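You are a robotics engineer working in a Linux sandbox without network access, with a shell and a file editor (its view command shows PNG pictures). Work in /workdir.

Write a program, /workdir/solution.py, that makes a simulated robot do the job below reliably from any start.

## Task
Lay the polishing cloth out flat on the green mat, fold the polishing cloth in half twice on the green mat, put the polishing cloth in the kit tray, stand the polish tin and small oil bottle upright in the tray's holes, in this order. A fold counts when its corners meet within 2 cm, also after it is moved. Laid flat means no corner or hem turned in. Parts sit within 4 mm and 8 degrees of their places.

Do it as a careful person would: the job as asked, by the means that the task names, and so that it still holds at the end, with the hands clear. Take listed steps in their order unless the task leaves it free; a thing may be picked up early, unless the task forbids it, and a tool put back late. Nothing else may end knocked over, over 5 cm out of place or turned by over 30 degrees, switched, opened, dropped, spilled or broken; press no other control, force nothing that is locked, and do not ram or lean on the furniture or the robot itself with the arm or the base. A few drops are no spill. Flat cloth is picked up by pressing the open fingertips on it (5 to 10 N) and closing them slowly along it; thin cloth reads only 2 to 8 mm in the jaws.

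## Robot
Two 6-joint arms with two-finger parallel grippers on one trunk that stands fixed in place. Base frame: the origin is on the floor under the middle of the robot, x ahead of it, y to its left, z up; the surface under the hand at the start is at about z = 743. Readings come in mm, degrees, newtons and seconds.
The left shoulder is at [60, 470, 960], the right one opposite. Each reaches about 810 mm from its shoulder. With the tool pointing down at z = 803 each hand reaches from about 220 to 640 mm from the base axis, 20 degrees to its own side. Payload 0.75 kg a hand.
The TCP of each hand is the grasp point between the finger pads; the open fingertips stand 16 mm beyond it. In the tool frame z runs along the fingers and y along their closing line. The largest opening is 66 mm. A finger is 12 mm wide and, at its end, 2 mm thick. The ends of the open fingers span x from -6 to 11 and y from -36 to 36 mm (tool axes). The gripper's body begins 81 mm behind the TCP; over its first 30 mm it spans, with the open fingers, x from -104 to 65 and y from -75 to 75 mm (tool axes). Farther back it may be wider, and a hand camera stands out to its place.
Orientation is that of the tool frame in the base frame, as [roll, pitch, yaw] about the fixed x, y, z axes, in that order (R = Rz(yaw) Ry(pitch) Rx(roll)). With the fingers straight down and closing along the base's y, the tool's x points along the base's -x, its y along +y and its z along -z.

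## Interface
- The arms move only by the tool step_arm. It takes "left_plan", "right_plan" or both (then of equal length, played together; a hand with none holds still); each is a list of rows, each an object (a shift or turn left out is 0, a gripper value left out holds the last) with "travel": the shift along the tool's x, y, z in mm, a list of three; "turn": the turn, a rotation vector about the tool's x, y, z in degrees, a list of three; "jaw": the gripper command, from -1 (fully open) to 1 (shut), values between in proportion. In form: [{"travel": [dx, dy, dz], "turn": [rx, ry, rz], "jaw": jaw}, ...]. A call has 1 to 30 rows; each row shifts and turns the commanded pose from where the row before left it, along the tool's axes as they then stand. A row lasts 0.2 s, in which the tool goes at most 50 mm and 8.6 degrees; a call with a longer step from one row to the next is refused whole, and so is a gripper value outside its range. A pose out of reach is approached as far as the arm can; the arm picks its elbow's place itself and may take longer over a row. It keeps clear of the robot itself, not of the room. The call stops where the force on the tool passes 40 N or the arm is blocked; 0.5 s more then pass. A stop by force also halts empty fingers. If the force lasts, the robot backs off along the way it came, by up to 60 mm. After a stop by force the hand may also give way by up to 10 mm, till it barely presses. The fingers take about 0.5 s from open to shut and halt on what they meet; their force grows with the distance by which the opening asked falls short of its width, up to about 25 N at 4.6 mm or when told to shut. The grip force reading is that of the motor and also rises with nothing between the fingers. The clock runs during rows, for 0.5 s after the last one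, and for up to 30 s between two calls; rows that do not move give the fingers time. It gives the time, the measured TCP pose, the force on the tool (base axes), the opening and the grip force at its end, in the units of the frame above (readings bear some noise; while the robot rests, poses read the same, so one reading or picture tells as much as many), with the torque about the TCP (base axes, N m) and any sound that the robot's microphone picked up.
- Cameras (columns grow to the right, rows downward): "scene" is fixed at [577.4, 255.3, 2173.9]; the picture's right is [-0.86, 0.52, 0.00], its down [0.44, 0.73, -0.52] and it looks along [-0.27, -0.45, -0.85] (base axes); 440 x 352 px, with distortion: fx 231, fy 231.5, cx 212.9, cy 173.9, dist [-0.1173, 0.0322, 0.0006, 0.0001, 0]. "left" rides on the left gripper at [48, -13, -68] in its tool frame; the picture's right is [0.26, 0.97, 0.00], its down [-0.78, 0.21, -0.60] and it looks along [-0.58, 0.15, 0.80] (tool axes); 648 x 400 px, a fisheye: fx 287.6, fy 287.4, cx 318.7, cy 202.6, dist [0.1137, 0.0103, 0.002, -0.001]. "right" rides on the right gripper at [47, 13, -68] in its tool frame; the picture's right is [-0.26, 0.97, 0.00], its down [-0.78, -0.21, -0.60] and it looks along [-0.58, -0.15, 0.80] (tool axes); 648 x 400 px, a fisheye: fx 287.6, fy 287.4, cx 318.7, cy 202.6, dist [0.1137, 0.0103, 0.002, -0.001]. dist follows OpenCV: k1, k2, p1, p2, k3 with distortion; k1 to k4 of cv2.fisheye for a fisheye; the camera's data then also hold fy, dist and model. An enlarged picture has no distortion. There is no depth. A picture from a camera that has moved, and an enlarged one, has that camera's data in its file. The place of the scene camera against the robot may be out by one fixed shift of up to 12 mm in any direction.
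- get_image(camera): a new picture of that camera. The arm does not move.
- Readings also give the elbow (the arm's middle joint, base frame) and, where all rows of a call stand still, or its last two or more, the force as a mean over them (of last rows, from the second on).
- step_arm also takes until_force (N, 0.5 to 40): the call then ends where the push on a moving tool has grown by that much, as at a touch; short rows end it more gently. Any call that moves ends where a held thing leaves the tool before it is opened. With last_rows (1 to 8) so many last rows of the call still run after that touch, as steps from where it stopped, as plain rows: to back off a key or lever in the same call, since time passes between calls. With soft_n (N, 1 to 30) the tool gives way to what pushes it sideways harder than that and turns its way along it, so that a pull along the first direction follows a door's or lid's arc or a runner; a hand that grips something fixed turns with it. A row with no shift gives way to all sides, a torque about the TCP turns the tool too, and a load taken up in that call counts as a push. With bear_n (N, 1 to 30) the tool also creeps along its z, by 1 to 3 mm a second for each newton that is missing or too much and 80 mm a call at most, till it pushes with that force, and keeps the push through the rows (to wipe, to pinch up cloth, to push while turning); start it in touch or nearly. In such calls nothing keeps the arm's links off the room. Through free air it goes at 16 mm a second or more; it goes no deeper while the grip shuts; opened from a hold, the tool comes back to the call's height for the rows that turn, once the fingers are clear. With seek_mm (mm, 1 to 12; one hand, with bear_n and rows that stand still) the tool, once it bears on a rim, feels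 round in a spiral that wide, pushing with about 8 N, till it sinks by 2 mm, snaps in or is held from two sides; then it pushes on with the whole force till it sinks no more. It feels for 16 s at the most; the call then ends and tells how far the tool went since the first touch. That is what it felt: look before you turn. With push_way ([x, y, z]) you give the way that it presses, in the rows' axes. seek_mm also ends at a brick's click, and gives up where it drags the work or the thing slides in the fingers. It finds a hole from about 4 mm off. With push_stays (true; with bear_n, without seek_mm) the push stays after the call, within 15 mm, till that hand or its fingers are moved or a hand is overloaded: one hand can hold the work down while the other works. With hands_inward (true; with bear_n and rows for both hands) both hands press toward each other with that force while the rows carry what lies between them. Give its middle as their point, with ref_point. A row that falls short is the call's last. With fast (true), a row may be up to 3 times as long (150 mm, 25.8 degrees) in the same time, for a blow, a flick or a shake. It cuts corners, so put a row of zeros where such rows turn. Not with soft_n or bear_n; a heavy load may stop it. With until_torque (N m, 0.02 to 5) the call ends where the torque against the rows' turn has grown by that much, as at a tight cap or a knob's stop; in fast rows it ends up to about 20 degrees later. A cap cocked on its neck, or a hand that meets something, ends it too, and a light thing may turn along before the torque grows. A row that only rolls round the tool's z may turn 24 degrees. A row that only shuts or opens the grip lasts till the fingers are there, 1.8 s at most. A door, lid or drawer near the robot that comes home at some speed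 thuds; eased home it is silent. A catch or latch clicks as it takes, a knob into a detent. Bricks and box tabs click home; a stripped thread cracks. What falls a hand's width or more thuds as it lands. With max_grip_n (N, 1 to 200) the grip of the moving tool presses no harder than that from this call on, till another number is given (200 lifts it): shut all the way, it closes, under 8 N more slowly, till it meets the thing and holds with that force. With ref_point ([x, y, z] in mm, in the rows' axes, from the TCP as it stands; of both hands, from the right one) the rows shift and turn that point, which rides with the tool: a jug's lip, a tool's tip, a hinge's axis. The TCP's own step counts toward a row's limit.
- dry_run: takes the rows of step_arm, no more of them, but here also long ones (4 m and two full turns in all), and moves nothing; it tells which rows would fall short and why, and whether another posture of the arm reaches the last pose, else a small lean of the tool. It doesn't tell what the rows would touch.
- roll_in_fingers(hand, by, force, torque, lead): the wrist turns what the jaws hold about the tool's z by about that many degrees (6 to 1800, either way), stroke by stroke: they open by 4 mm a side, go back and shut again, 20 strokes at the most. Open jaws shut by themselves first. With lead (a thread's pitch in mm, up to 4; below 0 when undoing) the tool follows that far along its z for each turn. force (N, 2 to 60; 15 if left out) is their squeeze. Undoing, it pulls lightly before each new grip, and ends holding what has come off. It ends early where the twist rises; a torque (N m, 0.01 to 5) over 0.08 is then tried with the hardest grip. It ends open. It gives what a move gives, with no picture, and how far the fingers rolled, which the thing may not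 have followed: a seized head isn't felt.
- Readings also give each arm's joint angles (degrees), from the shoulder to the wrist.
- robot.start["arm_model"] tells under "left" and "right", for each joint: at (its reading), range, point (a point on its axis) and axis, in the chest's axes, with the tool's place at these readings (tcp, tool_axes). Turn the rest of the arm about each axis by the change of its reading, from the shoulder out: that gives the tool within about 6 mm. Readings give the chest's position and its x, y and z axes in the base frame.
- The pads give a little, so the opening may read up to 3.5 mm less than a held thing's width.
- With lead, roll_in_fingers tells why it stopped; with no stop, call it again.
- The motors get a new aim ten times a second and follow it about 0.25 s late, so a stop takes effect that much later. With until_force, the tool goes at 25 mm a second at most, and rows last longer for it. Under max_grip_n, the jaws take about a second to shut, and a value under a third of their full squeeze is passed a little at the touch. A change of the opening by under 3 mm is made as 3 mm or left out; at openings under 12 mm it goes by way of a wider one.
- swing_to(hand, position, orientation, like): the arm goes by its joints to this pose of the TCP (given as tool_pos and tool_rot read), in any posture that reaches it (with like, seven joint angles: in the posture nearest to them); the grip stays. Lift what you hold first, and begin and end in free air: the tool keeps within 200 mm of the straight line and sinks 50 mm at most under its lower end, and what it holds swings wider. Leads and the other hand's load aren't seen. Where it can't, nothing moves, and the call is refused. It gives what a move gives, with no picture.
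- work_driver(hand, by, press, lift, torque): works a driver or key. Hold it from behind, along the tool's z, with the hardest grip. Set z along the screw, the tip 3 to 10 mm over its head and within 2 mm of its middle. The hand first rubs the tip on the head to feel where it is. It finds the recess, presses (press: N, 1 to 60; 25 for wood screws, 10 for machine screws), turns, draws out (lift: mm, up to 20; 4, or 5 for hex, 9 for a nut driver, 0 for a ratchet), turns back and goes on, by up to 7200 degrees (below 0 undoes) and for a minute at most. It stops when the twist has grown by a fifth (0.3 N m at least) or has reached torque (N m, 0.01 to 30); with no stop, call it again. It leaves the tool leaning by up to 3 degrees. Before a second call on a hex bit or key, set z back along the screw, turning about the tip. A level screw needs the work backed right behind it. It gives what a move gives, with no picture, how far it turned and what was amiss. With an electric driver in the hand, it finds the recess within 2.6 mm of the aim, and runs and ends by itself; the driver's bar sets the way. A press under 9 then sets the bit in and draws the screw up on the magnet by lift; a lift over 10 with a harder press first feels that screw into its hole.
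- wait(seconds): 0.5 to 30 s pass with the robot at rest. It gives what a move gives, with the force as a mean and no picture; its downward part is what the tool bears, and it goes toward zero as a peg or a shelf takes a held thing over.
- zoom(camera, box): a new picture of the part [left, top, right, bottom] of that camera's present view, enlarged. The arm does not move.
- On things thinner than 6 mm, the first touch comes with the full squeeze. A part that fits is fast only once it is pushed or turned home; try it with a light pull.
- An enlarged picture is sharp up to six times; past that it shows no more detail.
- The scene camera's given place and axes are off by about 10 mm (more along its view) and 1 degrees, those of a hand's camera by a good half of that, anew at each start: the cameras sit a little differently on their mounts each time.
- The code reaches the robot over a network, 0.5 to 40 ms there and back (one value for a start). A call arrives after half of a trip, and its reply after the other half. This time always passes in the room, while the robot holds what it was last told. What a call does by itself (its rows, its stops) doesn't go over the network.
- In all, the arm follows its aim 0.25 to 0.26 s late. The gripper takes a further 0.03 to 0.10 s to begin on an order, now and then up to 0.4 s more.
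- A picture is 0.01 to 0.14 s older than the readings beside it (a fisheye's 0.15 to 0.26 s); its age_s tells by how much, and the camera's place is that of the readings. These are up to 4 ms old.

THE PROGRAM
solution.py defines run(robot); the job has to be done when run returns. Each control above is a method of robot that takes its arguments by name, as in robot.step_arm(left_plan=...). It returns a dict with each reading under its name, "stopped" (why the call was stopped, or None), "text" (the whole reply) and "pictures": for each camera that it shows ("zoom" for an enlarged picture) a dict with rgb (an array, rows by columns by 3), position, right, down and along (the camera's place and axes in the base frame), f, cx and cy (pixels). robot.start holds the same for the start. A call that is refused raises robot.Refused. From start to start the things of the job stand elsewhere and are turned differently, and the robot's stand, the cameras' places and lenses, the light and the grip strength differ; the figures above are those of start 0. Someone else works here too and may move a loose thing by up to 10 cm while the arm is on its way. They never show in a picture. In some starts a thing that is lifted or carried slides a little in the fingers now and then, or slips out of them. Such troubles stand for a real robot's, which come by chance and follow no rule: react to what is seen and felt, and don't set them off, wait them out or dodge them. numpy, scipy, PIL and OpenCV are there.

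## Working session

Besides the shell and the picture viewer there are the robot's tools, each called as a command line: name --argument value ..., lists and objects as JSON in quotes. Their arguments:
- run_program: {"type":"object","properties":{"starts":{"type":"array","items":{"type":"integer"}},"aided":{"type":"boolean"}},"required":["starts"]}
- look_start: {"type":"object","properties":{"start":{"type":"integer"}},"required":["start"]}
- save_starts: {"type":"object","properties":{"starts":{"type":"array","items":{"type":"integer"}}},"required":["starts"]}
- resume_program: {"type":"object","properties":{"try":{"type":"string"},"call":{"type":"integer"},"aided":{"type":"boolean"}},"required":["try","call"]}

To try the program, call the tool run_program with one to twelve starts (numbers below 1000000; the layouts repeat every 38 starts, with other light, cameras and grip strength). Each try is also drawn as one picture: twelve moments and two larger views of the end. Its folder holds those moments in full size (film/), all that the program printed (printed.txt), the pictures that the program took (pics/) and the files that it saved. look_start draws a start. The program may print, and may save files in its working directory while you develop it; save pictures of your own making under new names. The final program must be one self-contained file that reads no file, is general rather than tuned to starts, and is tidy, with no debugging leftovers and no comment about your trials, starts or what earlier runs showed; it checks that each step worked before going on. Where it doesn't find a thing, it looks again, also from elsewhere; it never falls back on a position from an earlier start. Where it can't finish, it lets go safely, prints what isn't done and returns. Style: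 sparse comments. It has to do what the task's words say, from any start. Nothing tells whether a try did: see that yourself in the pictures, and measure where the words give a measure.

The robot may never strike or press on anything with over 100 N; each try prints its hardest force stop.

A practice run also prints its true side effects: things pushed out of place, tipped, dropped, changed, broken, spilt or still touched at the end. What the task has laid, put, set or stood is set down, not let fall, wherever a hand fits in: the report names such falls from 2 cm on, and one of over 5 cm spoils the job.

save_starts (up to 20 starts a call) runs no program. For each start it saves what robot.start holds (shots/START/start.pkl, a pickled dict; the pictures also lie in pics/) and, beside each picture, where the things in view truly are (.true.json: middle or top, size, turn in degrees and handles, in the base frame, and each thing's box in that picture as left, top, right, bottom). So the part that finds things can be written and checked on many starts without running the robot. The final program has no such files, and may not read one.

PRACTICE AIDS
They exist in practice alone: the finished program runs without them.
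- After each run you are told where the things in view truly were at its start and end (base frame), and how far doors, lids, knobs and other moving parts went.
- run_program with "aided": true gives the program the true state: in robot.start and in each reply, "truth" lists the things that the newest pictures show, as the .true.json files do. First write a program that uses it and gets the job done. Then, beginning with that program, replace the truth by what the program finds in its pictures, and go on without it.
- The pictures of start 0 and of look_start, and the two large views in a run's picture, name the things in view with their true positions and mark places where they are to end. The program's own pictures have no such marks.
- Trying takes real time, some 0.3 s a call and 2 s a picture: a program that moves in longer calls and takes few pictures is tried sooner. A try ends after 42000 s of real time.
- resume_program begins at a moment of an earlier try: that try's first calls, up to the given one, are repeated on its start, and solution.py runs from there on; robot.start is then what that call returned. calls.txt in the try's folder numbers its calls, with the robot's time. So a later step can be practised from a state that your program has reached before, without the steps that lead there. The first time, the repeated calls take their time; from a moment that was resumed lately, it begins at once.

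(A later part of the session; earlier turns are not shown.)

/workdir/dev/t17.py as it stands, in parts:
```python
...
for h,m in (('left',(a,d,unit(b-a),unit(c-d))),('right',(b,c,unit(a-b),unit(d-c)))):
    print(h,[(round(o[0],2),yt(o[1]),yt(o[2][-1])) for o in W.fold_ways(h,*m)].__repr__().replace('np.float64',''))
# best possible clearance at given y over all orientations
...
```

run_program --starts '[160,161,162,163,164,165,166,167,168,169]' --aided true

```text
start 160: the program ran to its end; ended at 443 s after 302 calls; force stops 0; side effects: none; picture: runs/192_start160/film.png
truly, at the start (base frame, mm): polishing cloth middle [484.0, -50.0, 760.0], its own corners [[455.0, 39.0, 744.0], [505.0, -62.0, 744.0], [557.0, -161.0, 744.0], [366.0, -61.0, 744.0]], 26% lying open; green mat top [443.0, 31.0, 743.0], turned -90.0 degrees; kit tray top [364.0, -354.0, 745.0], turned -90.0 degrees; polish tin middle [623.0, 334.0, 754.0], turned 159.0 degrees; small oil bottle middle [382.0, 341.0, 777.0], turned 97.0 degrees; four-slot shelf middle [433.0, 730.0, 746.0], turned -90.0 degrees; kit tray middle [403.0, -354.0, 755.0], turned -90.0 degrees; three-slot shelf middle [523.0, 730.0, 746.0], turned -90.0 degrees; sample fob middle [604.0, 717.0, 760.0], turned -90.0 degrees; sample fob middle [604.0, 670.0, 760.0], turned -90.0 degrees; sample holder middle [628.0, 740.0, 748.0], turned -90.0 degrees; red sample disc middle [652.0, 739.0, 773.0], turned -90.0 degrees; yellow sample disc middle [652.0, 681.0, 773.0], turned -90.0 degrees
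truly, at the end (base frame, mm): polishing cloth middle [376.0, -353.0, 749.0], its own corners [[304.0, -270.0, 746.0], [311.0, -268.0, 760.0], [308.0, -264.0, 759.0], [310.0, -265.0, 750.0]], 26% lying open; green mat top [443.0, 31.0, 743.0], turned -90.0 degrees; kit tray top [364.0, -354.0, 745.0], turned -90.0 degrees; polish tin middle [515.0, -282.0, 770.0], turned 84.0 degrees; small oil bottle middle [382.0, 341.0, 777.0], turned 97.0 degrees; kit tray middle [403.0, -354.0, 755.0], turned -90.0 degrees; teal dowel middle [352.0, -699.0, 783.0], turned -90.0 degrees; teal dowel middle [390.0, -699.0, 783.0], turned -90.0 degrees; teal dowel middle [428.0, -699.0, 783.0], turned -90.0 degrees; teal dowel middle [466.0, -699.0, 783.0], turned -90.0 degrees; dowel holder middle [428.0, -699.0, 751.0], turned -90.0 degrees; teal dowel middle [504.0, -699.0, 783.0], turned -90.0 degrees; four-slot shelf middle [433.0, 730.0, 746.0], turned -90.0 degrees
Stopped: the polish tin is out of reach. Not done: stand the polish tin in its hole; stand the small oil bottle in its hole.

start 161: the program ran to its end; ended at 553 s after 355 calls; force stops 0; side effects: none; picture: runs/192_start161/film.png
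truly, at the start (base frame, mm): polishing cloth middle [453.0, 56.0, 759.0], its own corners [[372.0, 121.0, 744.0], [456.0, 43.0, 744.0], [599.0, 23.0, 753.0], [383.0, 73.0, 768.0]], 25% lying open; green mat top [443.0, 31.0, 743.0], turned -90.0 degrees; kit tray top [364.0, -354.0, 745.0], turned -90.0 degrees; polish tin middle [422.0, 354.0, 754.0], turned -35.0 degrees; small oil bottle middle [260.0, 338.0, 777.0], turned 52.0 degrees; kit tray middle [403.0, -354.0, 755.0], turned -90.0 degrees
truly, at the end (base frame, mm): polishing cloth middle [376.0, -348.0, 749.0], its own corners [[305.0, -263.0, 746.0], [318.0, -261.0, 764.0], [310.0, -256.0, 753.0], [311.0, -260.0, 746.0]], 26% lying open; green mat top [443.0, 31.0, 743.0], turned -90.0 degrees; kit tray top [364.0, -354.0, 745.0], turned -90.0 degrees; polish tin middle [515.0, -282.0, 770.0], turned -116.0 degrees; small oil bottle middle [515.0, -437.0, 793.0], turned -26.0 degrees; kit tray middle [403.0, -354.0, 755.0], turned -90.0 degrees; teal dowel middle [352.0, -699.0, 783.0], turned -90.0 degrees; teal dowel middle [390.0, -699.0, 783.0], turned -90.0 degrees; teal dowel middle [428.0, -699.0, 783.0], turned -90.0 degrees; teal dowel middle [466.0, -699.0, 783.0], turned -90.0 degrees; dowel holder middle [428.0, -699.0, 751.0], turned -90.0 degrees; teal dowel middle [504.0, -699.0, 783.0], turned -90.0 degrees; four-slot shelf middle [433.0, 730.0, 746.0], turned -90.0 degrees

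start 162: the program ran to its end; ended at 587 s after 403 calls; force stops 0; side effects: none; picture: runs/192_start162/film.png
truly, at the start (base frame, mm): polishing cloth middle [373.0, -40.0, 757.0], its own corners [[345.0, 59.0, 753.0], [378.0, -47.0, 744.0], [452.0, -190.0, 747.0], [308.0, 12.0, 744.0]], 27% lying open; green mat top [393.0, -19.0, 743.0], turned -90.0 degrees; kit tray top [314.0, -404.0, 745.0], turned -90.0 degrees; polish tin middle [247.0, 307.0, 754.0], turned 86.0 degrees; small oil bottle middle [528.0, 299.0, 777.0], turned 171.0 degrees; kit tray middle [353.0, -404.0, 755.0], turned -90.0 degrees
truly, at the end (base frame, mm): polishing cloth middle [358.0, -369.0, 749.0], its own corners [[447.0, -301.0, 761.0], [446.0, -309.0, 746.0], [446.0, -301.0, 748.0], [444.0, -299.0, 753.0]], 26% lying open; green mat top [393.0, -19.0, 743.0], turned -90.0 degrees; kit tray top [352.0, -375.0, 745.0], turned -90.0 degrees; polish tin middle [502.0, -303.0, 770.0], turned 121.0 degrees; small oil bottle middle [364.0, -8.0, 758.0], turned 146.0 degrees; kit tray middle [391.0, -375.0, 755.0], turned -90.0 degrees; four-slot shelf middle [383.0, 680.0, 746.0], turned -90.0 degrees; sample fob middle [554.0, 619.0, 760.0], turned -90.0 degrees; three-slot shelf middle [473.0, 680.0, 746.0], turned -90.0 degrees; yellow sample disc middle [602.0, 631.0, 773.0], turned -90.0 degrees; sample fob middle [554.0, 666.0, 760.0], turned -90.0 degrees; teal dowel middle [340.0, -749.0, 783.0], turned -90.0 degrees; teal dowel middle [378.0, -749.0, 783.0], turned -90.0 degrees; teal dowel middle [302.0, -749.0, 783.0], turned -90.0 degrees; teal dowel middle [416.0, -749.0, 783.0], turned -90.0 degrees; teal dowel middle [454.0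, -749.0, 783.0], turned -90.0 degrees
Stopped: the small oil bottle was not found standing on the bench. Not done: stand the small oil bottle in its hole.

start 163: the program ran to its end; ended at 1312 s after 816 calls; force stops 0; side effects: none; picture: runs/192_start163/film.png
truly, at the start (base frame, mm): polishing cloth middle [401.0, -47.0, 757.0], its own corners [[327.0, 48.0, 744.0], [412.0, -49.0, 744.0], [512.0, -138.0, 744.0], [331.0, -58.0, 744.0]], 27% lying open; green mat top [393.0, 31.0, 743.0], turned -90.0 degrees; kit tray top [314.0, -354.0, 745.0], turned -90.0 degrees; polish tin middle [355.0, 324.0, 754.0], turned 81.0 degrees; small oil bottle middle [434.0, 327.0, 777.0], turned 94.0 degrees; kit tray middle [353.0, -354.0, 755.0], turned -90.0 degrees
truly, at the end (base frame, mm): polishing cloth middle [451.0, 27.0, 748.0], its own corners [[541.0, 79.0, 744.0], [540.0, 58.0, 751.0], [557.0, 66.0, 749.0], [550.0, 65.0, 764.0]], 26% lying open; green mat top [393.0, 31.0, 743.0], turned -90.0 degrees; kit tray top [314.0, -354.0, 745.0], turned -90.0 degrees; polish tin middle [355.0, 324.0, 754.0], turned 81.0 degrees; small oil bottle middle [434.0, 327.0, 777.0], turned 94.0 degrees; kit tray middle [353.0, -354.0, 755.0], turned -90.0 degrees; teal dowel middle [340.0, -699.0, 783.0], turned -90.0 degrees; teal dowel middle [378.0, -699.0, 783.0], turned -90.0 degrees; teal dowel middle [302.0, -699.0, 783.0], turned -90.0 degrees; teal dowel middle [416.0, -699.0, 783.0], turned -90.0 degrees; teal dowel middle [454.0, -699.0, 783.0], turned -90.0 degrees; dowel holder middle [378.0, -699.0, 751.0], turned -90.0 degrees; four-slot shelf middle [383.0, 730.0, 746.0], turned -90.0 degrees
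Stopped: the polishing cloth would not stay neatly folded. Not done: fold the polishing cloth and put it in the tray; stand the polish tin in its hole; stand the small oil bottle in its hole.

start 164: the program ran to its end; ended at 556 s after 386 calls; force stops 0; side effects: none; picture: runs/192_start164/film.png
truly, at the start (base frame, mm): polishing cloth middle [404.0, 44.0, 758.0], its own corners [[326.0, 115.0, 744.0], [419.0, 52.0, 744.0], [518.0, -32.0, 744.0], [330.0, 56.0, 744.0]], 25% lying open; green mat top [443.0, 31.0, 743.0], turned -90.0 degrees; kit tray top [364.0, -354.0, 745.0], turned -90.0 degrees; polish tin middle [287.0, 343.0, 754.0], turned -78.0 degrees; small oil bottle middle [356.0, 351.0, 777.0], turned 80.0 degrees; kit tray middle [403.0, -354.0, 755.0], turned -90.0 degrees
truly, at the end (base frame, mm): polishing cloth middle [371.0, -358.0, 749.0], its own corners [[292.0, -282.0, 747.0], [298.0, -277.0, 755.0], [297.0, -275.0, 754.0], [296.0, -278.0, 746.0]], 26% lying open; green mat top [443.0, 31.0, 743.0], turned -90.0 degrees; kit tray top [364.0, -354.0, 745.0], turned -90.0 degrees; polish tin middle [514.0, -283.0, 770.0], turned -137.0 degrees; small oil bottle middle [343.0, 5.0, 758.0], turned 27.0 degrees; kit tray middle [403.0, -354.0, 755.0], turned -90.0 degrees; teal dowel middle [352.0, -699.0, 783.0], turned -90.0 degrees; teal dowel middle [390.0, -699.0, 783.0], turned -90.0 degrees; teal dowel middle [428.0, -699.0, 783.0], turned -90.0 degrees; teal dowel middle [466.0, -699.0, 783.0], turned -90.0 degrees; dowel holder middle [428.0, -699.0, 751.0], turned -90.0 degrees; teal dowel middle [504.0, -699.0, 783.0], turned -90.0 degrees; four-slot shelf middle [433.0, 730.0, 746.0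], turned -90.0 degrees
Stopped: the small oil bottle was not found standing on the bench. Not done: stand the small oil bottle in its hole.

start 165: the program ran to its end; ended at 655 s after 438 calls; force stops 0; side effects: none; picture: runs/192_start165/film.png
truly, at the start (base frame, mm): polishing cloth middle [407.0, -146.0, 760.0], its own corners [[326.0, -82.0, 744.0], [421.0, -142.0, 744.0], [540.0, -179.0, 744.0], [332.0, -149.0, 744.0]], 22% lying open; green mat top [393.0, -69.0, 743.0], turned -90.0 degrees; kit tray top [314.0, -454.0, 745.0], turned -90.0 degrees; polish tin middle [275.0, 218.0, 754.0], turned -99.0 degrees; small oil bottle middle [470.0, 242.0, 777.0], turned -6.0 degrees; kit tray middle [353.0, -454.0, 755.0], turned -90.0 degrees
truly, at the end (base frame, mm): polishing cloth middle [365.0, -604.0, 749.0], its own corners [[463.0, -551.0, 756.0], [460.0, -557.0, 746.0], [461.0, -549.0, 747.0], [461.0, -548.0, 749.0]], 26% lying open; green mat top [393.0, -69.0, 743.0], turned -90.0 degrees; kit tray top [365.0, -608.0, 745.0], turned -94.0 degrees; polish tin middle [520.0, -547.0, 770.0], turned -167.0 degrees; small oil bottle middle [503.0, -699.0, 796.0], turned -117.0 degrees; kit tray middle [404.0, -611.0, 755.0], turned -94.0 degrees; four-slot shelf middle [383.0, 630.0, 746.0], turned -90.0 degrees; sample fob middle [554.0, 570.0, 760.0], turned -90.0 degrees; three-slot shelf middle [473.0, 630.0, 746.0], turned -90.0 degrees; yellow sample disc middle [602.0, 581.0, 773.0], turned -90.0 degrees; sample fob middle [554.0, 617.0, 760.0], turned -90.0 degrees; red sample disc middle [602.0, 639.0, 773.0], turned -90.0 degrees; sample holder middle [578.0, 640.0, 748.0], turned -90.0 degrees
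Stopped: the small oil bottle was not found standing on the bench. Not done: stand the small oil bottle in its hole.

start 166: the program ran to its end; ended at 716 s after 474 calls; force stops 0; side effects: none; picture: runs/192_start166/film.png
truly, at the start (base frame, mm): polishing cloth middle [422.0, -79.0, 758.0], its own corners [[333.0, -19.0, 744.0], [397.0, -102.0, 744.0], [575.0, -129.0, 744.0], [355.0, -93.0, 744.0]], 25% lying open; green mat top [393.0, -19.0, 743.0], turned -90.0 degrees; kit tray top [314.0, -404.0, 745.0], turned -90.0 degrees; polish tin middle [271.0, 295.0, 754.0], turned -60.0 degrees; small oil bottle middle [562.0, 282.0, 777.0], turned 4.0 degrees; four-slot shelf middle [383.0, 680.0, 746.0], turned -90.0 degrees; three-slot shelf middle [473.0, 680.0, 746.0], turned -90.0 degrees; kit tray middle [353.0, -404.0, 755.0], turned -90.0 degrees; sample fob middle [554.0, 667.0, 760.0], turned -90.0 degrees; sample fob middle [554.0, 620.0, 760.0], turned -90.0 degrees; red sample disc middle [602.0, 689.0, 773.0], turned -90.0 degrees; sample holder middle [578.0, 690.0, 748.0], turned -90.0 degrees; yellow sample disc middle [602.0, 631.0, 773.0], turned -90.0 degrees; teak offcut middle [768.0, -379.0, 751.0], turned -102.0 degrees
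truly, at the end (base frame, mm): polishing cloth middle [315.0, -404.0, 749.0], its own corners [[403.0, -336.0, 757.0], [401.0, -342.0, 753.0], [406.0, -349.0, 746.0], [404.0, -339.0, 759.0]], 26% lying open; green mat top [393.0, -19.0, 743.0], turned -90.0 degrees; kit tray top [312.0, -403.0, 745.0], turned -91.0 degrees; polish tin middle [463.0, -334.0, 770.0], turned -116.0 degrees; small oil bottle middle [469.0, -487.0, 797.0], turned -93.0 degrees; kit tray middle [351.0, -404.0, 755.0], turned -91.0 degrees; four-slot shelf middle [383.0, 680.0, 746.0], turned -90.0 degrees; sample fob middle [554.0, 620.0, 760.0], turned -90.0 degrees; three-slot shelf middle [473.0, 680.0, 746.0], turned -90.0 degrees; yellow sample disc middle [602.0, 631.0, 773.0], turned -90.0 degrees; sample fob middle [554.0, 667.0, 760.0], turned -90.0 degrees; teal dowel middle [340.0, -749.0, 783.0], turned -90.0 degrees; teal dowel middle [378.0, -749.0, 783.0], turned -90.0 degrees; teal dowel middle [302.0, -749.0, 783.0], turned -90.0 degrees; teal dowel middle [416.0, -749.0, 783.0], turned -90.0 degrees; teal dowel middle [454.0, -749.0, 783.0], turned -90.0 degrees
Stopped: the small oil bottle was not found standing on the bench. Not done: stand the small oil bottle in its hole.

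start 167: the program ran to its end; ended at 1128 s after 699 calls; force stops 0; side effects: none; picture: runs/192_start167/film.png
truly, at the start (base frame, mm): polishing cloth middle [359.0, -53.0, 759.0], its own corners [[310.0, 44.0, 744.0], [345.0, -56.0, 744.0], [479.0, -162.0, 762.0], [290.0, -12.0, 744.0]], 23% lying open; green mat top [393.0, 31.0, 743.0], turned -90.0 degrees; kit tray top [314.0, -354.0, 745.0], turned -90.0 degrees; polish tin middle [385.0, 322.0, 754.0], turned 93.0 degrees; small oil bottle middle [468.0, 334.0, 777.0], turned 93.0 degrees; kit tray middle [353.0, -354.0, 755.0], turned -90.0 degrees
truly, at the end (base frame, mm): polishing cloth middle [322.0, -351.0, 750.0], its own corners [[249.0, -263.0, 752.0], [263.0, -261.0, 748.0], [255.0, -264.0, 746.0], [251.0, -272.0, 746.0]], 26% lying open; green mat top [393.0, 31.0, 743.0], turned -90.0 degrees; kit tray top [314.0, -354.0, 745.0], turned -90.0 degrees; polish tin middle [464.0, -283.0, 770.0], turned 31.0 degrees; small oil bottle middle [464.0, -437.0, 793.0], turned 1.0 degrees; kit tray middle [353.0, -354.0, 755.0], turned -90.0 degrees; teal dowel middle [340.0, -699.0, 783.0], turned -90.0 degrees; teal dowel middle [378.0, -699.0, 783.0], turned -90.0 degrees; teal dowel middle [302.0, -699.0, 783.0], turned -90.0 degrees; teal dowel middle [416.0, -699.0, 783.0], turned -90.0 degrees; teal dowel middle [454.0, -699.0, 783.0], turned -90.0 degrees; dowel holder middle [378.0, -699.0, 751.0], turned -90.0 degrees; sample fob middle [554.0, 669.0, 760.0], turned -90.0 degrees; four-slot shelf middle [383.0, 730.0, 746.0], turned -90.0 degrees

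start 168: the program ran to its end; ended at 1214 s after 745 calls; force stops 0; side effects: none; picture: runs/192_start168/film.png
truly, at the start (base frame, mm): polishing cloth middle [443.0, 25.0, 761.0], its own corners [[367.0, 85.0, 744.0], [463.0, 30.0, 744.0], [580.0, -40.0, 744.0], [365.0, 17.0, 748.0]], 22% lying open; green mat top [443.0, 31.0, 743.0], turned -90.0 degrees; kit tray top [364.0, -354.0, 745.0], turned -90.0 degrees; polish tin middle [292.0, 325.0, 754.0], turned -73.0 degrees; small oil bottle middle [375.0, 319.0, 777.0], turned 29.0 degrees; kit tray middle [403.0, -354.0, 755.0], turned -90.0 degrees
truly, at the end (base frame, mm): polishing cloth middle [328.0, 37.0, 747.0], its own corners [[439.0, 213.0, 744.0], [462.0, -105.0, 748.0], [323.0, -143.0, 748.0], [310.0, 162.0, 745.0]], 65% lying open; green mat top [443.0, 31.0, 743.0], turned -90.0 degrees; kit tray top [364.0, -354.0, 745.0], turned -90.0 degrees; small oil bottle middle [375.0, 319.0, 777.0], turned 29.0 degrees; kit tray middle [403.0, -354.0, 755.0], turned -90.0 degrees; teal dowel middle [352.0, -699.0, 783.0], turned -90.0 degrees; teal dowel middle [390.0, -699.0, 783.0], turned -90.0 degrees; teal dowel middle [428.0, -699.0, 783.0], turned -90.0 degrees; teal dowel middle [466.0, -699.0, 783.0], turned -90.0 degrees; dowel holder middle [428.0, -699.0, 751.0], turned -90.0 degrees; teal dowel middle [504.0, -699.0, 783.0], turned -90.0 degrees
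Stopped: the polishing cloth would not stay neatly folded. Not done: fold the polishing cloth and put it in the tray; stand the polish tin in its hole; stand the small oil bottle in its hole.

start 169: the program ran to its end; ended at 1248 s after 747 calls; force stops 0; side effects: none; picture: runs/192_start169/film.png
truly, at the start (base frame, mm): polishing cloth middle [359.0, 29.0, 757.0], its own corners [[271.0, 90.0, 744.0], [368.0, 48.0, 744.0], [486.0, -24.0, 744.0], [282.0, -4.0, 744.0]], 27% lying open; green mat top [393.0, 81.0, 743.0], turned -90.0 degrees; kit tray top [314.0, -304.0, 745.0], turned -90.0 degrees; polish tin middle [233.0, 395.0, 754.0], turned 146.0 degrees; small oil bottle middle [429.0, 389.0, 777.0], turned -173.0 degrees; kit tray middle [353.0, -304.0, 755.0], turned -90.0 degrees
truly, at the end (base frame, mm): polishing cloth middle [396.0, 9.0, 746.0], its own corners [[239.0, -147.0, 748.0], [537.0, -112.0, 744.0], [557.0, 173.0, 747.0], [247.0, 151.0, 760.0]], 94% lying open; green mat top [393.0, 81.0, 743.0], turned -90.0 degrees; kit tray top [314.0, -304.0, 745.0], turned -90.0 degrees; polish tin middle [233.0, 395.0, 754.0], turned 146.0 degrees; small oil bottle middle [429.0, 389.0, 777.0], turned -173.0 degrees; kit tray middle [353.0, -304.0, 755.0], turned -90.0 degrees; teal dowel middle [340.0, -649.0, 783.0], turned -90.0 degrees; teal dowel middle [378.0, -649.0, 783.0], turned -90.0 degrees; teal dowel middle [302.0, -649.0, 783.0], turned -90.0 degrees; teal dowel middle [416.0, -649.0, 783.0], turned -90.0 degrees; teal dowel middle [454.0, -649.0, 783.0], turned -90.0 degrees; dowel holder middle [378.0, -649.0, 751.0], turned -90.0 degrees
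Stopped: the polishing cloth would not stay neatly folded. Not done: fold the polishing cloth and put it in the tray; stand the polish tin in its hole; stand the small oil bottle in its hole.
```

```bash
cd /workdir/dev; python3 t157.py 192 | cut -c1-420
```

```text
192_160 flat@142 n1 u0.46 S5 (15 V9)@167 P[-6 2 3 1|3 -2 0 -1|14 15]M16 (16 V16)@202 T[-3 2 2 -1|4 -2 0 -3|16 17]M16 (12 V9)@233 - <Stopped: the polish tin is@301> END@302 t443 r930
192_161 flat@166 n2 u0.57 S12 (13 V11)@191 P[-4 1 6 -3|5 -1 1 -5|7 20]M22 (14 V14)@227 T[-3 0 4 -1|6 0 1 -7|10 21]M22 (11 V11)@258 seated seated END@355 t553 r1155
192_162 flat@138 n1 u0.70 S9 (15 V15)@163 P[-10 3 4 3|3 -1 -3 1|8 15]M19 (16 V16)@199 T[-6 2 4 2|1 1 -2 1|10 17]M16 (11 V4)@238 seated - - <Stopped: the small oil bot@402> END@403 t586 r1061
192_163 flat@216 n2 u0.47 S11 (11 V11)@241 P[-7 2 5 1|0 -2 0 2|10 20]M21 (18 V18)@276 
   <the cloth slipped, or an a@411> flat@610 n8 u0.85 S14 (14 V14)@639 <the pinch at the hems left@649> 
   flat@749 n2 u0.71 S10 (16 V16)@778 P[-10 -3 10 4|9 -11 2 -1|6 21]M26 (21 V21)@815 
   <enough@815> 
   <enough@815> 
   <enough@815> 
   <enough@815> 
   <enough@815> 
   <enough@815> 
   <enough@815> 
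   <enough@815> 
   <enough@815> <Stopped: the polishing clo@815> END@816 t1312 r2776
192_164 flat@149 n2 u0.48 S2 (9 V9)@174 P[-5 -1 5 1|2 -1 -1 0|9 11]M13 (11 V11)@208 T[-4 0 3 1|4 0 -1 -2|11 12]M11 (13 V12)@243 seated - <Stopped: the small oil bot@385> END@386 t556 r1106
192_165 flat@129 n1 u0.57 S6 (10 V9)@154 P[-7 2 3 3|2 -1 -2 1|4 11]M14 (12 V12)@185 T[-6 2 3 1|-1 0 -1 2|6 13]M13 (9 V5)@220 seated - - - <Stopped: the small oil bot@437> END@438 t655 r1125
192_166 <the cloth slipped, or an a@69> flat@216 n4 u0.74 S6 (13 V12)@241 P[-8 1 7 1|5 -4 -3 2|11 14]M19 (15 V15)@282 T[-8 0 6 2|2 -2 0 0|14 16]M17 (7 V6)@317 seated - - <Stopped: the small oil bot@473> END@474 t716 r1369
192_167 flat@162 n2 u0.80 S8 (13 V12)@187 <the pinch at the hems left@197> 
   flat@329 n2 u1.08 S10 (12 V12)@354 P[-9 4 4 1|-10 2 -2 9|4 17]M23 (19 V19)@386 
   flat@488 n2 u0.59 S15 (19 V19)@513 P[-9 2 6 1|4 1 -10 5|4 7]M20 (13 V12)@545 T[-7 1 4 2|4 0 -8 6|5 9]M16 (13 V4)@576 - seated seated END@699 t1128 r2223
192_168 flat@137 n1 u0.43 S3 (10 V5)@162 P[-29 -22 5 45|9 -7 4 -6|1 2]M75 (87 V82)@196 
   flat@353 n3 u0.69 S19 (19 V19)@382 <the pinch at the hems left@392> 
   flat@497 n2 u0.63 S12 (13 V13)@526 P[-5 -3 12 -4|-10 9 2 -2|1 4]M21 (118 V45)@557 
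   <enough@744> 
   <enough@744> 
   <enough@744> 
   <enough@744> 
   <enough@744> 
   <enough@744> 
   <enough@744> 
   <enough@744> 
   <enough@744> <Stopped: the polishing clo@744> END@745 t1214 r2679
192_169 flat@133 n1 u0.63 S7 (12 V7)@158 <the pinch at the hems left@167> 
   <the cloth slipped, or an a@335> flat@397 n4 u0.53 S16 (20 V17)@422 <the pinch at the hems left@431> 
   <the cloth slipped, or an a@567> <enough@746> 
   <enough@746> 
   <enough@746> 
   <enough@746> 
   <enough@746> 
   <enough@746> 
   <enough@746> 
   <enough@746> 
   <enough@746> 
   <enough@746> <Stopped: the polishing clo@746> END@747 t1248 r2620
```

```bash
cd /workdir; cat src/g_kitsight.py src/h_kit.py
```

```text
# ---------------------------------------------------------------- seeing the kit

BENCH = -3.0
TRAY_TOP = 27.0
TRAY_FLOOR = 2.0
HOLE_DEPTH = 14.0
TRAY_HALF = np.array([155.0, 116.0])
WELL = np.array([-39.0, 0.0, 0.0])
WELL_HALF = np.array([110.0, 110.0])


class Part:
    """A round thing that stands upright, known by the colours along some of its rings."""

    def __init__(self, name, radius, height, grip, hole, play, match, rings):
        self.name, self.radius, self.height, self.grip = name, radius, height, grip
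        self.hole, self.play, self.match, self.rings = at(hole, TRAY_TOP), play, match, rings

    def find(self, view, near=None, within=25.0, held=False):
        """The middle of the part's foot, or None."""
        red = np.clip((-view.over_red - 0.25) / 0.6, 0, 1) * (view.over_blue < 0.7)
        brown = np.clip((-view.over_red - 0.12) / 0.25, 0, 1) * np.clip((view.over_red + 1.2) / 0.2, 0, 1)
        grey = np.exp(-(view.over_red ** 2 + (view.over_blue - 0.15) ** 2) / 0.2 ** 2)
        layers = {"red": red, "brown": brown, "grey": grey}
        layers.update({"not " + colour: 1 - layer for colour, layer in layers.items()})

        def score(feet, _=None):
            facing = bearing(view.pose[:3, 3] - feet)[:, None]
            shares = []
            for colour, rings in self.rings.items():
                z, radius, angle = np.array([(z, radius, side * angle) for z, radius, *arc in rings
                                             for angle in np.arange(*arc, 12) for side in (-1, 1)]).T
                ring = radius[:, None] * heading(facing + angle)
                points = feet[:, None] + np.dstack([ring, np.broadcast_to(z, ring.shape[:2])])
                shares.append(view.sample(layers[colour], points).mean(1))
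            return np.prod(shares, 0)

        colour, rings = next(iter(self.rings.items()))
        level = BENCH if near is None else near[2]
        seen = view.ground(np.argwhere(grow(layers[colour] > 0.7, 3))[::3, ::-1], level + rings[0][0])
        cells = np.unique(np.round(seen[norm(seen - view.pose[:3, 3]) < 560, :2] / 12), axis=0)
        cells = np.unique((4 * cells[:, None] + np.argwhere(np.ones((9, 9))) - 4).reshape(-1, 2), axis=0)
        feet = np.c_[3 * cells, np.where((near is None) & (np.abs(3 * cells) < MAT_HALF).all(1), 0, level)]
        feet = feet if near is None else feet[norm(feet - near) < within]
        if not len(feet):
            return None
        if held:
            feet = np.vstack([feet - slide * UP for slide in range(0, 15, 3)])
        foot, quality = climb(score, feet[np.argmax(score(feet))], [1, 1, 1.5 * held], [1.5, 1, 0.6, 0.4, 0.2])
        return foot if quality > (self.match if near is None else 0.2) else None


# rings by colour: height, radius, and arc to either side of the direction toward the camera
TIN = Part("polish tin", 27.5, 28.0, 17.0, (111.3, 72.5), 2.0, 0.41, {
    "red": [(28, 21, 6, 180), (28, 23, 6, 180), (28, 23.9, 6, 180)],
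    "not red": [(28, 24.9, 6, 180), (28, 26, 6, 180)]})
BOTTLE = Part("small oil bottle", 16.0, 75.0, 30.0, (111.3, -82.0), 1.5, 0.28, {
    "brown": [(55, 12.5, 6, 115), (60, 10.8, 6, 100), (48.5, 15.5, 6, 55)],
    "grey": [(75, 8.6, 6, 180), (64.5, 9.2, 6, 75), (45.5, 16, 6, 55), (43, 16, 6, 55)],
    "not grey": [(75, 10.3, 114, 180), (61.5, 9.8, 6, 70)],
    "not brown": [(50, 16.5, 70, 130), (45.5, 16, 6, 60), (64, 9.2, 6, 75)]})
PARTS = (TIN, BOTTLE)


def outside_well(tray, points):
    """How far points lie outside the tray's well; below 0 inside it."""
    return (np.abs((points - apply(tray, WELL)[:2]) @ tray[:2, :2]) - WELL_HALF).max(-1)


def tray_edges(eye):
    """Points on the tray's edges in its own frame, the way off the wood, and which are its outline."""
    points, normals = [], []
    for centre, half in ((np.zeros(2), TRAY_HALF), (WELL[:2], -WELL_HALF)):
        for normal in np.round(heading(np.arange(4) * 90)):
            points.append(centre + half * (normal + perp(normal) * np.linspace(-0.95, 0.95, 30)[:, None]))
            normals.append(np.tile(normal, (30, 1)))
    for part in (TIN, BOTTLE):
        normals.append(heading(np.arange(30) * 12))
        points.append(part.hole[:2] - (part.radius + part.play) * normals[-1])
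    points, normals = np.vstack(points), np.vstack(normals)
    outline = np.arange(len(points)) < 120
    walls = outline & (((eye[:2] - points) * normals).sum(1) > 0)
    return np.c_[points, np.where(walls, BENCH, TRAY_TOP)], np.c_[normals, np.zeros(len(points))], outline


def fit_tray(view, guess, scales, steps):
    """The tray's pose near a guess, and the share of its edges that are seen there."""
    points, normals, outline = tray_edges(apply(np.linalg.inv(guess), view.pose[:3, 3]))

    def score(moves, step):
        poses = guess @ frame(moves[:, :3], rot_z(moves[:, 3]))
        sides = [(points + side * max(0.7 * step, 0.5) * normals) @ np.swapaxes(poses[:, :3, :3], 1, 2)
                 + poses[:, None, :3, 3] for side in (-1, 1)]
        colour = np.diff([view.sample(view.over_red, side[:, outline]) for side in sides], axis=0)[0]
        shade = -np.diff([view.sample(view.light, side[:, ~outline]) for side in sides], axis=0)[0]
        return np.tanh(np.maximum(np.c_[colour, shade], 0) / 0.2).mean(1)

    move, quality = climb(score, np.zeros(4), scales, steps)
    return guess @ frame(at(move, 0), rot_z(move[3])), quality


def find_tray(view):
    """The tray's pose, with x toward its holes, from a view of all of it; or None."""
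    wood = shrink((np.hypot(view.over_red + 0.17, 0.6 * (view.over_blue - 0.36)) < 0.15) & (view.light > 3.9), 1)
    if not wood.any():
        return None
    labels, _ = ndimage.label(grow(wood, 5))
    pixels = np.argwhere(grow(wood & (labels == np.argmax(np.bincount(labels[wood]))), 1))[:, ::-1]
    centre, size, angle = cv2.minAreaRect(view.ground(pixels, TRAY_TOP)[:, :2].astype(np.float32))
    if np.abs(np.sort(size)[::-1] - 2 * TRAY_HALF).max() > 35:
        return None
    fits = [fit_tray(view, frame(at(centre, 0), rot_z(angle + 90 * (size[1] > size[0]) + turn)),
                     [1, 1, 0, 0.25], [5, 3, 1.5, 0.8, 0.4]) for turn in (0, 180)]
    pose, quality = max(fits, key=lambda fit: fit[1])
    return pose if quality > 0.25 else None
# ---------------------------------------------------------------- packing the tin and the bottle

class KitWork:
    """Finds the tray and the parts, and stands the parts in their holes."""

    # where to look, in turn: middle and half size
    AREAS = [((0, 310), (230, 60)), ((0, -370), (200, 130)), ((0, 0), (230, 230)), ((-130, 330), (130, 130)),
             ((150, 330), (150, 130)), ((-80, -420), (170, 200)), ((100, -420), (220, 200)), ((300, 0), (90, 300))]

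    def __init__(self, rig):
        self.rig = rig
        self.arms = rig.arms
        self.feet = {}
        self.tray = None
        self.relay = at(np.clip(rig.front - [70, 0], 60 - MAT_HALF, MAT_HALF - 60), 0)

    def views(self, areas):
        for centre, half in areas:
            hand = self.rig.nearer(centre)
            self.rig.withdraw([OTHER[hand]])
            view = self.rig.inspect(hand, box_of(centre, half))
            if view:
                yield view

    def note(self, part, foot):
        self.feet[part] = foot
        self.rig.things[part.name] = (foot[:2], np.full(2, part.radius), foot[2] + part.height)

    def locate(self, *parts):
        """Looks for the parts where they were last seen, then all over the bench."""
        missing = list(parts)
        for view in self.views([(self.feet[part], (110, 110)) for part in parts if part in self.feet] + self.AREAS):
            for part in missing[:]:
                foot = part.find(view)
                if foot is not None:
                    self.note(part, foot)
                    missing.remove(part)
            if not missing:
                return
        raise Failure(f"the {missing[0].name} was not found standing on the bench")

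    def locate_tray(self):
        last = [] if self.tray is None else [(self.tray[:2, 3], self.rig.things["tray"][1] + 27)]
        for view in self.views(last + sorted(self.AREAS, key=lambda area: area[0][1] >= 0)):
            self.tray = find_tray(view)
            if self.tray is not None:
                self.rig.things["tray"] = (self.tray[:2, 3], np.abs(self.tray[:2, :2]) @ TRAY_HALF - 12, TRAY_TOP)
                return
        raise Failure("the kit tray was not found")

    def grip_poses(self, hand, part, goal):
        """Hand poses that hold the part where it stands and with its foot at goal; or None."""
        arm, rise = self.arms[hand], part.grip * UP
        turns, tilts = (a.ravel() for a in np.meshgrid(np.arange(-120, 121, 15), np.arange(0, 41, 5)))
        picks = hand_pose(self.feet[part] + rise, arm.outward(self.feet[part]) + turns, tilts)
        drops = hand_pose(goal + rise, arm.outward(goal), tilts)
        self.rig.things.pop(part.name)
        ok = self.rig.clear_above(hand, picks) & self.rig.clear_above(hand, drops)
        cost = tilts / 10 + (turns / 70) ** 2 - np.minimum(self.rig.room(hand, arm.solve(picks)), 45) / 8
        self.note(part, self.feet[part])
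        best = np.argmin(cost + 99 * ~ok)
        return (picks[best], drops[best]) if ok[best] else None

    def grasp(self, hand, part, pose):
        """Grips the part; returns its foot's place in the hand, or None."""
        rig, arm = self.rig, self.arms[hand]
        over = shifted(pose, (part.height - part.grip + 14) * UP)
        rig.swing({hand: shifted(over, 45 * UP)}, {hand: FULL_GAP})
        rig.settle(hand, over, 3)
        foot = part.find(rig.look(hand, learn=False), self.feet[part], 15)
        if foot is None:
            return None
        rig.things.pop(part.name)
        rig.settle(hand, shifted(over, foot - self.feet[part]), 1.2)
        if rig.move({hand: shifted(pose, foot - self.feet[part])}, 50, close=True):
            return None
        rig.jaws([hand], 2 * part.radius + np.array([8, 4, 0, -10, -10]))
        return apply(np.linalg.inv(arm.pose), foot) if self.holding(hand, part) else None

    def holding(self, hand, part):
        return abs(self.arms[hand].gap - 2 * part.radius + 1.5) < 5

    def carry(self, hand, part, inhand, pose):
        """Carries the part just clear of everything till the hand is 12 mm above this pose."""
        rig, first = self.rig, self.arms[hand].target
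        start, end = apply(first, inhand), apply(pose, inhand)
        ways = []
        for via in [(start + end) / 2, *ring_of(start, 80), *ring_of(end, 80)]:
            feet = np.vstack([np.linspace(a, b, int(norm(b - a) / 15) + 2) for a, b in ((start, via), (via, end))])
            tops = [top * (norm(np.maximum(np.abs(feet[:, :2] - centre) - half, 0)) < part.radius + 18)
                    for centre, half, top in rig.things.values()]
            feet[:, 2] = ndimage.maximum_filter1d(np.max(tops, 0), 3) + 12
            run = np.r_[0, np.cumsum(norm(np.diff(feet, axis=0)))]
            turns = rot_z(wrap(bearing(pose[:, 1]) - bearing(first[:, 1])) * np.clip((run - 50) / max(run[-1] - 90, 1), 0, 1))
            poses = frame(feet, turns @ first[:3, :3]) @ frame(-inhand)
            ways.append((feet[:, 2].sum() + 20 * feet[:, 2].max() + 1e4 * (~rig.feasible({hand: poses})).sum(), poses))
        stopped = rig.move({hand: min(ways, key=lambda way: way[0])[1]}, 110, ease=True)
        self.feet[part] = apply(self.arms[hand].pose, inhand)
        return not stopped and self.holding(hand, part)

    def set_down(self, hand, part, inhand, pose):
        """Stands the held part on the mat, where both hands reach it."""
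        if not self.carry(hand, part, inhand, pose):
            return False
        self.rig.move({hand: shifted(pose, 7 * UP)}, 30)
        self.rig.trim([hand])
        self.rig.move({hand: shifted(pose, -1.5 * UP)}, 20)
        self.feet[part] = at(apply(self.arms[hand].pose, inhand), 0)
        return True

    def insert(self, hand, part, inhand):
        """Lowers the part from just above its hole into it; tells whether it went down."""
        rig, arm = self.rig, self.arms[hand]
        for attempt in range(4):
            view = rig.look(hand, learn=False)
            foot = part.find(view, apply(arm.pose, inhand), 15, held=True)
            tray, quality = fit_tray(view, self.tray, [1, 1, 0, 0], [1.5, 0.8, 0.4, 0.2])
            if quality < 0.1 or not self.holding(hand, part):
                return False
            inhand = inhand if foot is None else apply(np.linalg.inv(arm.pose), foot)
            rim = shifted(arm.target, apply(tray, part.hole) - apply(arm.target, inhand))
            rig.settle(hand, shifted(rim, 5 * UP), 0.7)
            rig.move({hand: shifted(rim, -7 * UP)}, 20, close=True)
            if arm.pose[2, 3] > rim[2, 3] - 3.5 and attempt:
                rig.seek(hand)
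            if arm.pose[2, 3] < rim[2, 3] - 3.5:
                rig.move({hand: shifted(rim, -(HOLE_DEPTH + 2) * UP)}, 20, close=True)
                if arm.pose[2, 3] < rim[2, 3] - HOLE_DEPTH + 5:
                    return True
            rig.move({hand: shifted(rim, 12 * UP)}, 40, close=True)
        return False

    def bring(self, hand, part, pick, drop, to_hole):
        """Takes the part to its hole, or else to the mat; tells whether it got there."""
        arm, hole = self.arms[hand], apply(self.tray, part.hole)
        inhand = self.grasp(hand, part, pick)
        if inhand is None or to_hole and not self.carry(hand, part, inhand, drop):
            return False
        if to_hole:
            if self.insert(hand, part, inhand):
                self.feet[part] = hole - HOLE_DEPTH * UP
                return True
            drop = frame(self.relay + part.grip * UP, rot_z(arm.outward(self.relay) - arm.outward(hole)) @ drop[:3, :3])
        return self.set_down(hand, part, inhand, drop)

    def let_go(self, hand, part, placed):
        """Opens the jaws once the part stands, and raises the hand."""
        if not placed and self.holding(hand, part):
            self.rig.move({hand: shifted(self.arms[hand].target, -self.feet[part][2] * UP)}, 25, close=True)
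            self.feet[part] = at(self.feet[part], 0)
        pose = self.arms[hand].target
        self.rig.jaws([hand], [2 * part.radius + 1, 2 * part.radius + 7, FULL_GAP])
        self.rig.move({hand: shifted(pose, (part.height - part.grip + 35) * UP)}, 70, ease=True, close=True)
        self.rig.trim([hand])
        self.note(part, self.feet[part])

    def seated(self, part, view):
        """Whether the view shows the part on the floor of its hole."""
        self.locate_tray()
        tray, _ = fit_tray(view, self.tray, [1, 1, 0, 0], [1.5, 0.8, 0.4])
        seat = apply(tray, part.hole) - HOLE_DEPTH * UP
        foot = part.find(view, seat)
        return foot is not None and norm(foot - seat) < part.play + 2

    def stow(self, part):
        """Stands the part in its hole, by way of the mat if the tray's hand cannot reach it."""
        self.locate(part)
        for _ in range(8):
            packer = self.rig.nearer(self.tray[:2, 3])
            hand = packer if self.grip_poses(packer, part, self.relay) else OTHER[packer]
            if hand == packer:
                self.locate_tray()
            poses = self.grip_poses(hand, part, apply(self.tray, part.hole) if hand == packer else self.relay)
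            if poses is None:
                raise Failure(f"the {part.name} is out of reach")
            self.rig.withdraw([OTHER[hand]])
            placed = False
            try:
                placed = self.bring(hand, part, *poses, hand == packer)
            finally:
                self.let_go(hand, part, placed)
            if hand == packer and self.seated(part, self.rig.look(hand, learn=False)):
                return
            if not placed:
                self.locate(part)
        raise Failure(f"the {part.name} could not be stood in its hole")
```

```bash
cd /workdir; for s in 160 162; do echo "== $s"; awk '/CHECKPOINT packed/{p=1} p' runs/192_start$s/log.txt | grep -v "look\|\] jaws" | sed 's/ t[0-9]* r[0-9]*\]/]/; s/array//g; s/np.float64//g; s/polish //; s/small oil //; s/  */ /g' | cut -c1-150; done; grep "\] tray" runs/192_start162/log.txt | head -5
```

```text
== 160
[233] CHECKPOINT packed
[238] find ('tin', ([180.6, 303.2, -3. ]), 0.82, (([180., 303., -3.]), (0)))
[241] settle [-1.6 -2.1 -0.5]
[243] find ('tin', ([178.9, 302.8, -3. ]), 0.9, (([180., 303., -3.]), (0)))
[245] settle [-0.7 0.2 -0.2]
[247] grasp ('left', ([-4.1, 0.8, 11. ]), 54.0, ([174.9, 302.9, 8. ]), ([-7.5, 1.8, 1.6]))
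[248] carry ('left', True, 54.0, ([-86.4, -37.4, 21.7]), ([-7.4, 10.6, 1.4]))
[250] set_down ('left', True, 54.0, ([-85.3, -39.1, 16.4]), ([ 3.1, -5.3, 3.9]))
[257] tray [ -40.5 -384.4] 180.0 q0.29
[257] tray [ -40.1 -384.4] -0.0 q0.61
[259] settle [ 1.2 -0.1 -1.6]
[261] find ('tin', ([-83.1, -42.9, 0. ]), 0.83, (([-81., -44., 0.]), (0)))
[264] settle [ 0.7 0.4 -0.4]
[266] grasp ('right', ([-0.5, 0.7, 16.2]), 54.2, ([-82.8, -43.7, 16.2]), ([0.6, 1.5, 2.4]))
[267] carry ('right', True, 54.2, ([ 68.8, -311.8, 55.3]), ([ 8.9, 4.5, -3.6]))
[269] find ('tin', ([ 68.5, -310.7, 40.7]), 0.91, (([ 69., -311., 41.]), (0)))
[269] tray [ -40.1 -383.6] -0.0 q0.24
[273] STOP step_arm stopped in row 1 (right hand): the held thing left the tool;
[274] settle [-2. 0.5 -0.3]
[278] find ('tin', ([ 71. , -312.7, 12.9]), 0.86, (([ 72., -313., 13.]), (0)))
[278] tray [ -40.5 -384.8] -0.0 q0.25
[278] insert ('right', False, 45.2, ([ 69.9, -312.3, 48.2]), ([ 3. , 1.7, -3.9]))
[279] carry ('right', False, 45.2, ([-87.3, -38.3, 19.6]), ([ -6.9, -10. , 0.8]))
[279] set_down ('right', False, 45.2, ([-87.3, -38.3, 19.6]), ([ -6.9, -10. , 0.8]))
[287] tray [ -40.1 -384.4] -179.9 q0.27
[287] tray [ -39.7 -384.4] -0.0 q0.57
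[287] tray [ -43.5 -384.4] -0.0 q0.06
[287] find ('tin', None, 0.06, (([ 72., -313., 13.]), (0)))
[287] seated False
[291] find ('tin', None, 0.06, (([ 72., -313., 13.]), (0)))
[296] find ('tin', None, 0.06, (([ 72., -313., 13.]), (0)))
[301] find ('tin', ([ 80.2, -309.9, -3. ]), 0.54, (([ 72., -313., 13.]), (0)))
[301] PRINT Stopped: the tin is out of reach. Not done: stand the polish tin in its hole; stand the bottle in its hole.
[302] END
== 162
[238] CHECKPOINT packed
[243] find ('tin', ([-145.3, 325.9, -3. ]), 0.63, (([-146., 326., -3.]), (0)))
[245] settle [0.2 0.6 0.1]
[247] find ('tin', ([-146.1, 325.9, -3. ]), 0.51, (([-146., 326., -3.]), (0)))
[248] settle [ 0.8 -0.1 0.8]
[250] grasp ('left', ([ 8.7, 1.6, 13. ]), 54.0, ([-148. , 326.2, 12.6]), ([0.1, 0.5, 3. ]))
[251] carry ('left', True, 54.0, ([-32.3, 23. , 22.5]), ([-2.9, 7. , 0.1]))
[253] set_down ('left', True, 54.0, ([-28.5, 16.9, 19.1]), ([0.6, 0.8, 2.2]))
[260] tray [ -40.9 -384. ] 180.0 q0.34
[260] tray [ -40.5 -384. ] -0.1 q0.63
[262] settle [ 0.9 -0.3 -0.2]
[264] find ('tin', ([-32.2, 19.1, 0. ]), 0.81, (([-32., 20., 0.]), (0)))
[265] settle [-0.6 -0.3 -0.7]
[267] grasp ('right', ([-2.3, 1.8, 14.3]), 54.0, ([-31.9, 16.2, 14.3]), ([-0.5, -0.6, 2.1]))
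[268] carry ('right', True, 54.0, ([ 71.8, -310.7, 52.4]), ([ 8.1, 3. , -3. ]))
[270] find ('tin', ([ 73.5, -309.6, 39.8]), 0.92, (([ 75., -310., 37.]), (0)))
[270] tray [ -39.7 -384.6] -0.1 q0.27
[274] settle [ 0.3 -0.5 0.3]
[276] insert ('right', True, 54.0, ([ 69.3, -313.9, 27.9]), ([-2.8, -0.6, 10.8]))
[292] tray [ -41.1 -384.2] -179.9 q0.24
[292] tray [ -39.6 -384.2] 0.2 q0.40
[292] tray [ -40. -384.9] 0.2 q0.32
[292] find ('tin', ([ 71.6, -312.9, 13. ]), 0.73, (([ 72., -313., 13.]), (0)))
[292] seated True
[297] find ('bottle', ([135.4, 318.9, -3. ]), 0.61, (([135. , 318. , -3.5]), (0)))
[299] settle [ 1.3 0.9 -0. ]
[301] find ('bottle', ([135. , 319.1, -3. ]), 0.62, (([135. , 318. , -3.5]), (0)))
[302] settle [ 0.3 0.5 -0.5]
[304] grasp ('left', ([-0.9, 1.4, 30.3]), 30.6, ([133.6, 318.2, 27.3]), ([0.3, 0.3, 2.3]))
[305] carry ('left', True, 30.6, ([-30.7, 21.3, 42.3]), ([-6. , 11.6, -0.1]))
[307] set_down ('left', True, 30.6, ([-30. , 19.5, 33.7]), ([ 2.5, -1.7, 7. ]))
[322] tray [ -41.6 -384.4] -179.8 q0.25
[322] tray [ -39.6 -384.4] 0.0 q0.41
[324] settle [-2.9 0.3 0.4]
[326] find ('bottle', ([-30.7, 19.7, 0. ]), 0.54, (([-31. , 20. , -0.5]), (0)))
[330] settle [-0.6 1. -0.7]
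[332] grasp ('right', ([-1.5, 2.1, 28. ]), 30.6, ([-29.7, 17.4, 28. ]), ([-0.1, 0.6, 2. ]))
[333] carry ('right', True, 28.8, ([ 69.3, -464.4, 66.4]), ([-8.3, 1.4, 0.9]))
[335] find ('bottle', ([ 73.6, -463.9, 36.9]), 0.32, (([ 74. , -466. , 24.5]), (19)))
[335] tray [ -42.7 -383.6] 0.0 q0.07
[335] insert ('right', False, 28.8, ([ 69.8, -464.9, 66.3]), ([-8.3, 1.4, 1.6]))
[336] carry ('right', True, 27.6, ([-30.5, 17.8, 40.3]), ([ -6.4, -11. , 0.7]))
[338] set_down ('right', True, 27.6, ([-30.5, 18.7, 26.6]), ([ -5.9, -10.3, 1.4]))
[346] tray [ -1.5 -358.7] 0.0 q0.47
[346] tray [ -3.5 -359.1] 179.8 q0.25
[346] tray [ -5.3 -354.1] 0.0 q0.02
[346] find ('bottle', None, 0.02, (([-29. , 11. , -22.5]), (92)))
[346] seated False
[350] tray [ -2. -356.8] -0.2 q0.61
[350] tray [ -2.4 -356.4] 179.9 q0.31
[352] settle [-1.4 0.4 -1.1]
[354] find ('bottle', None, 0.08, (([-29. , 11. , -22.5]), (92)))
[354] grasp ('right', None, 65.6, ([-32.8, 21.5, 87.4]), ([0.4, 1.8, 2.4]))
[362] tray [ -2.7 -356.9] -180.0 q0.29
[362] tray [ -2.3 -356.9] -0.1 q0.58
[362] tray [ -1.6 -358.4] -0.1 q0.04
[362] find ('bottle', None, 0.04, (([-29. , 11. , -22.5]), (92)))
[362] seated False
[367] find ('bottle', None, 0.09, (([-29. , 11. , -22.5]), (92)))
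[371] find ('bottle', None, 0.1, (([-29. , 11. , -22.5]), (92)))
[376] find ('bottle', None, 0.08, (([-29. , 11. , -22.5]), (92)))
[380] find ('bottle', None, 0.09, (([-29. , 11. , -22.5]), (92)))
[385] find ('bottle', None, 0.05, (([-29. , 11. , -22.5]), (92)))
[389] find ('bottle', None, 0.02, (([-29. , 11. , -22.5]), (92)))
[394] find ('bottle', None, 0.13, (([-29. , 11. , -22.5]), (92)))
[398] find ('bottle', None, 0.07, (([-29. , 11. , -22.5]), (92)))
[402] find ('bottle', None, 0.23, (([-29. , 11. , -22.5]), (92)))
[402] PRINT Stopped: the bottle was not found standing on the bench. Not done: stand the small oil bottle in its hole.
[403] END
[42 t52 r49] tray [ -40.3 -383.6] 0.0 q0.41
[42 t52 r49] tray [ -41.  -383.6] -179.8 q0.24
[212 t322 r812] tray [ -41.1 -384. ] -180.0 q0.24
[212 t322 r812] tray [ -40.4 -384. ] -0.1 q0.42
[260 t397 r912] tray [ -40.9 -384. ] 180.0 q0.34
```

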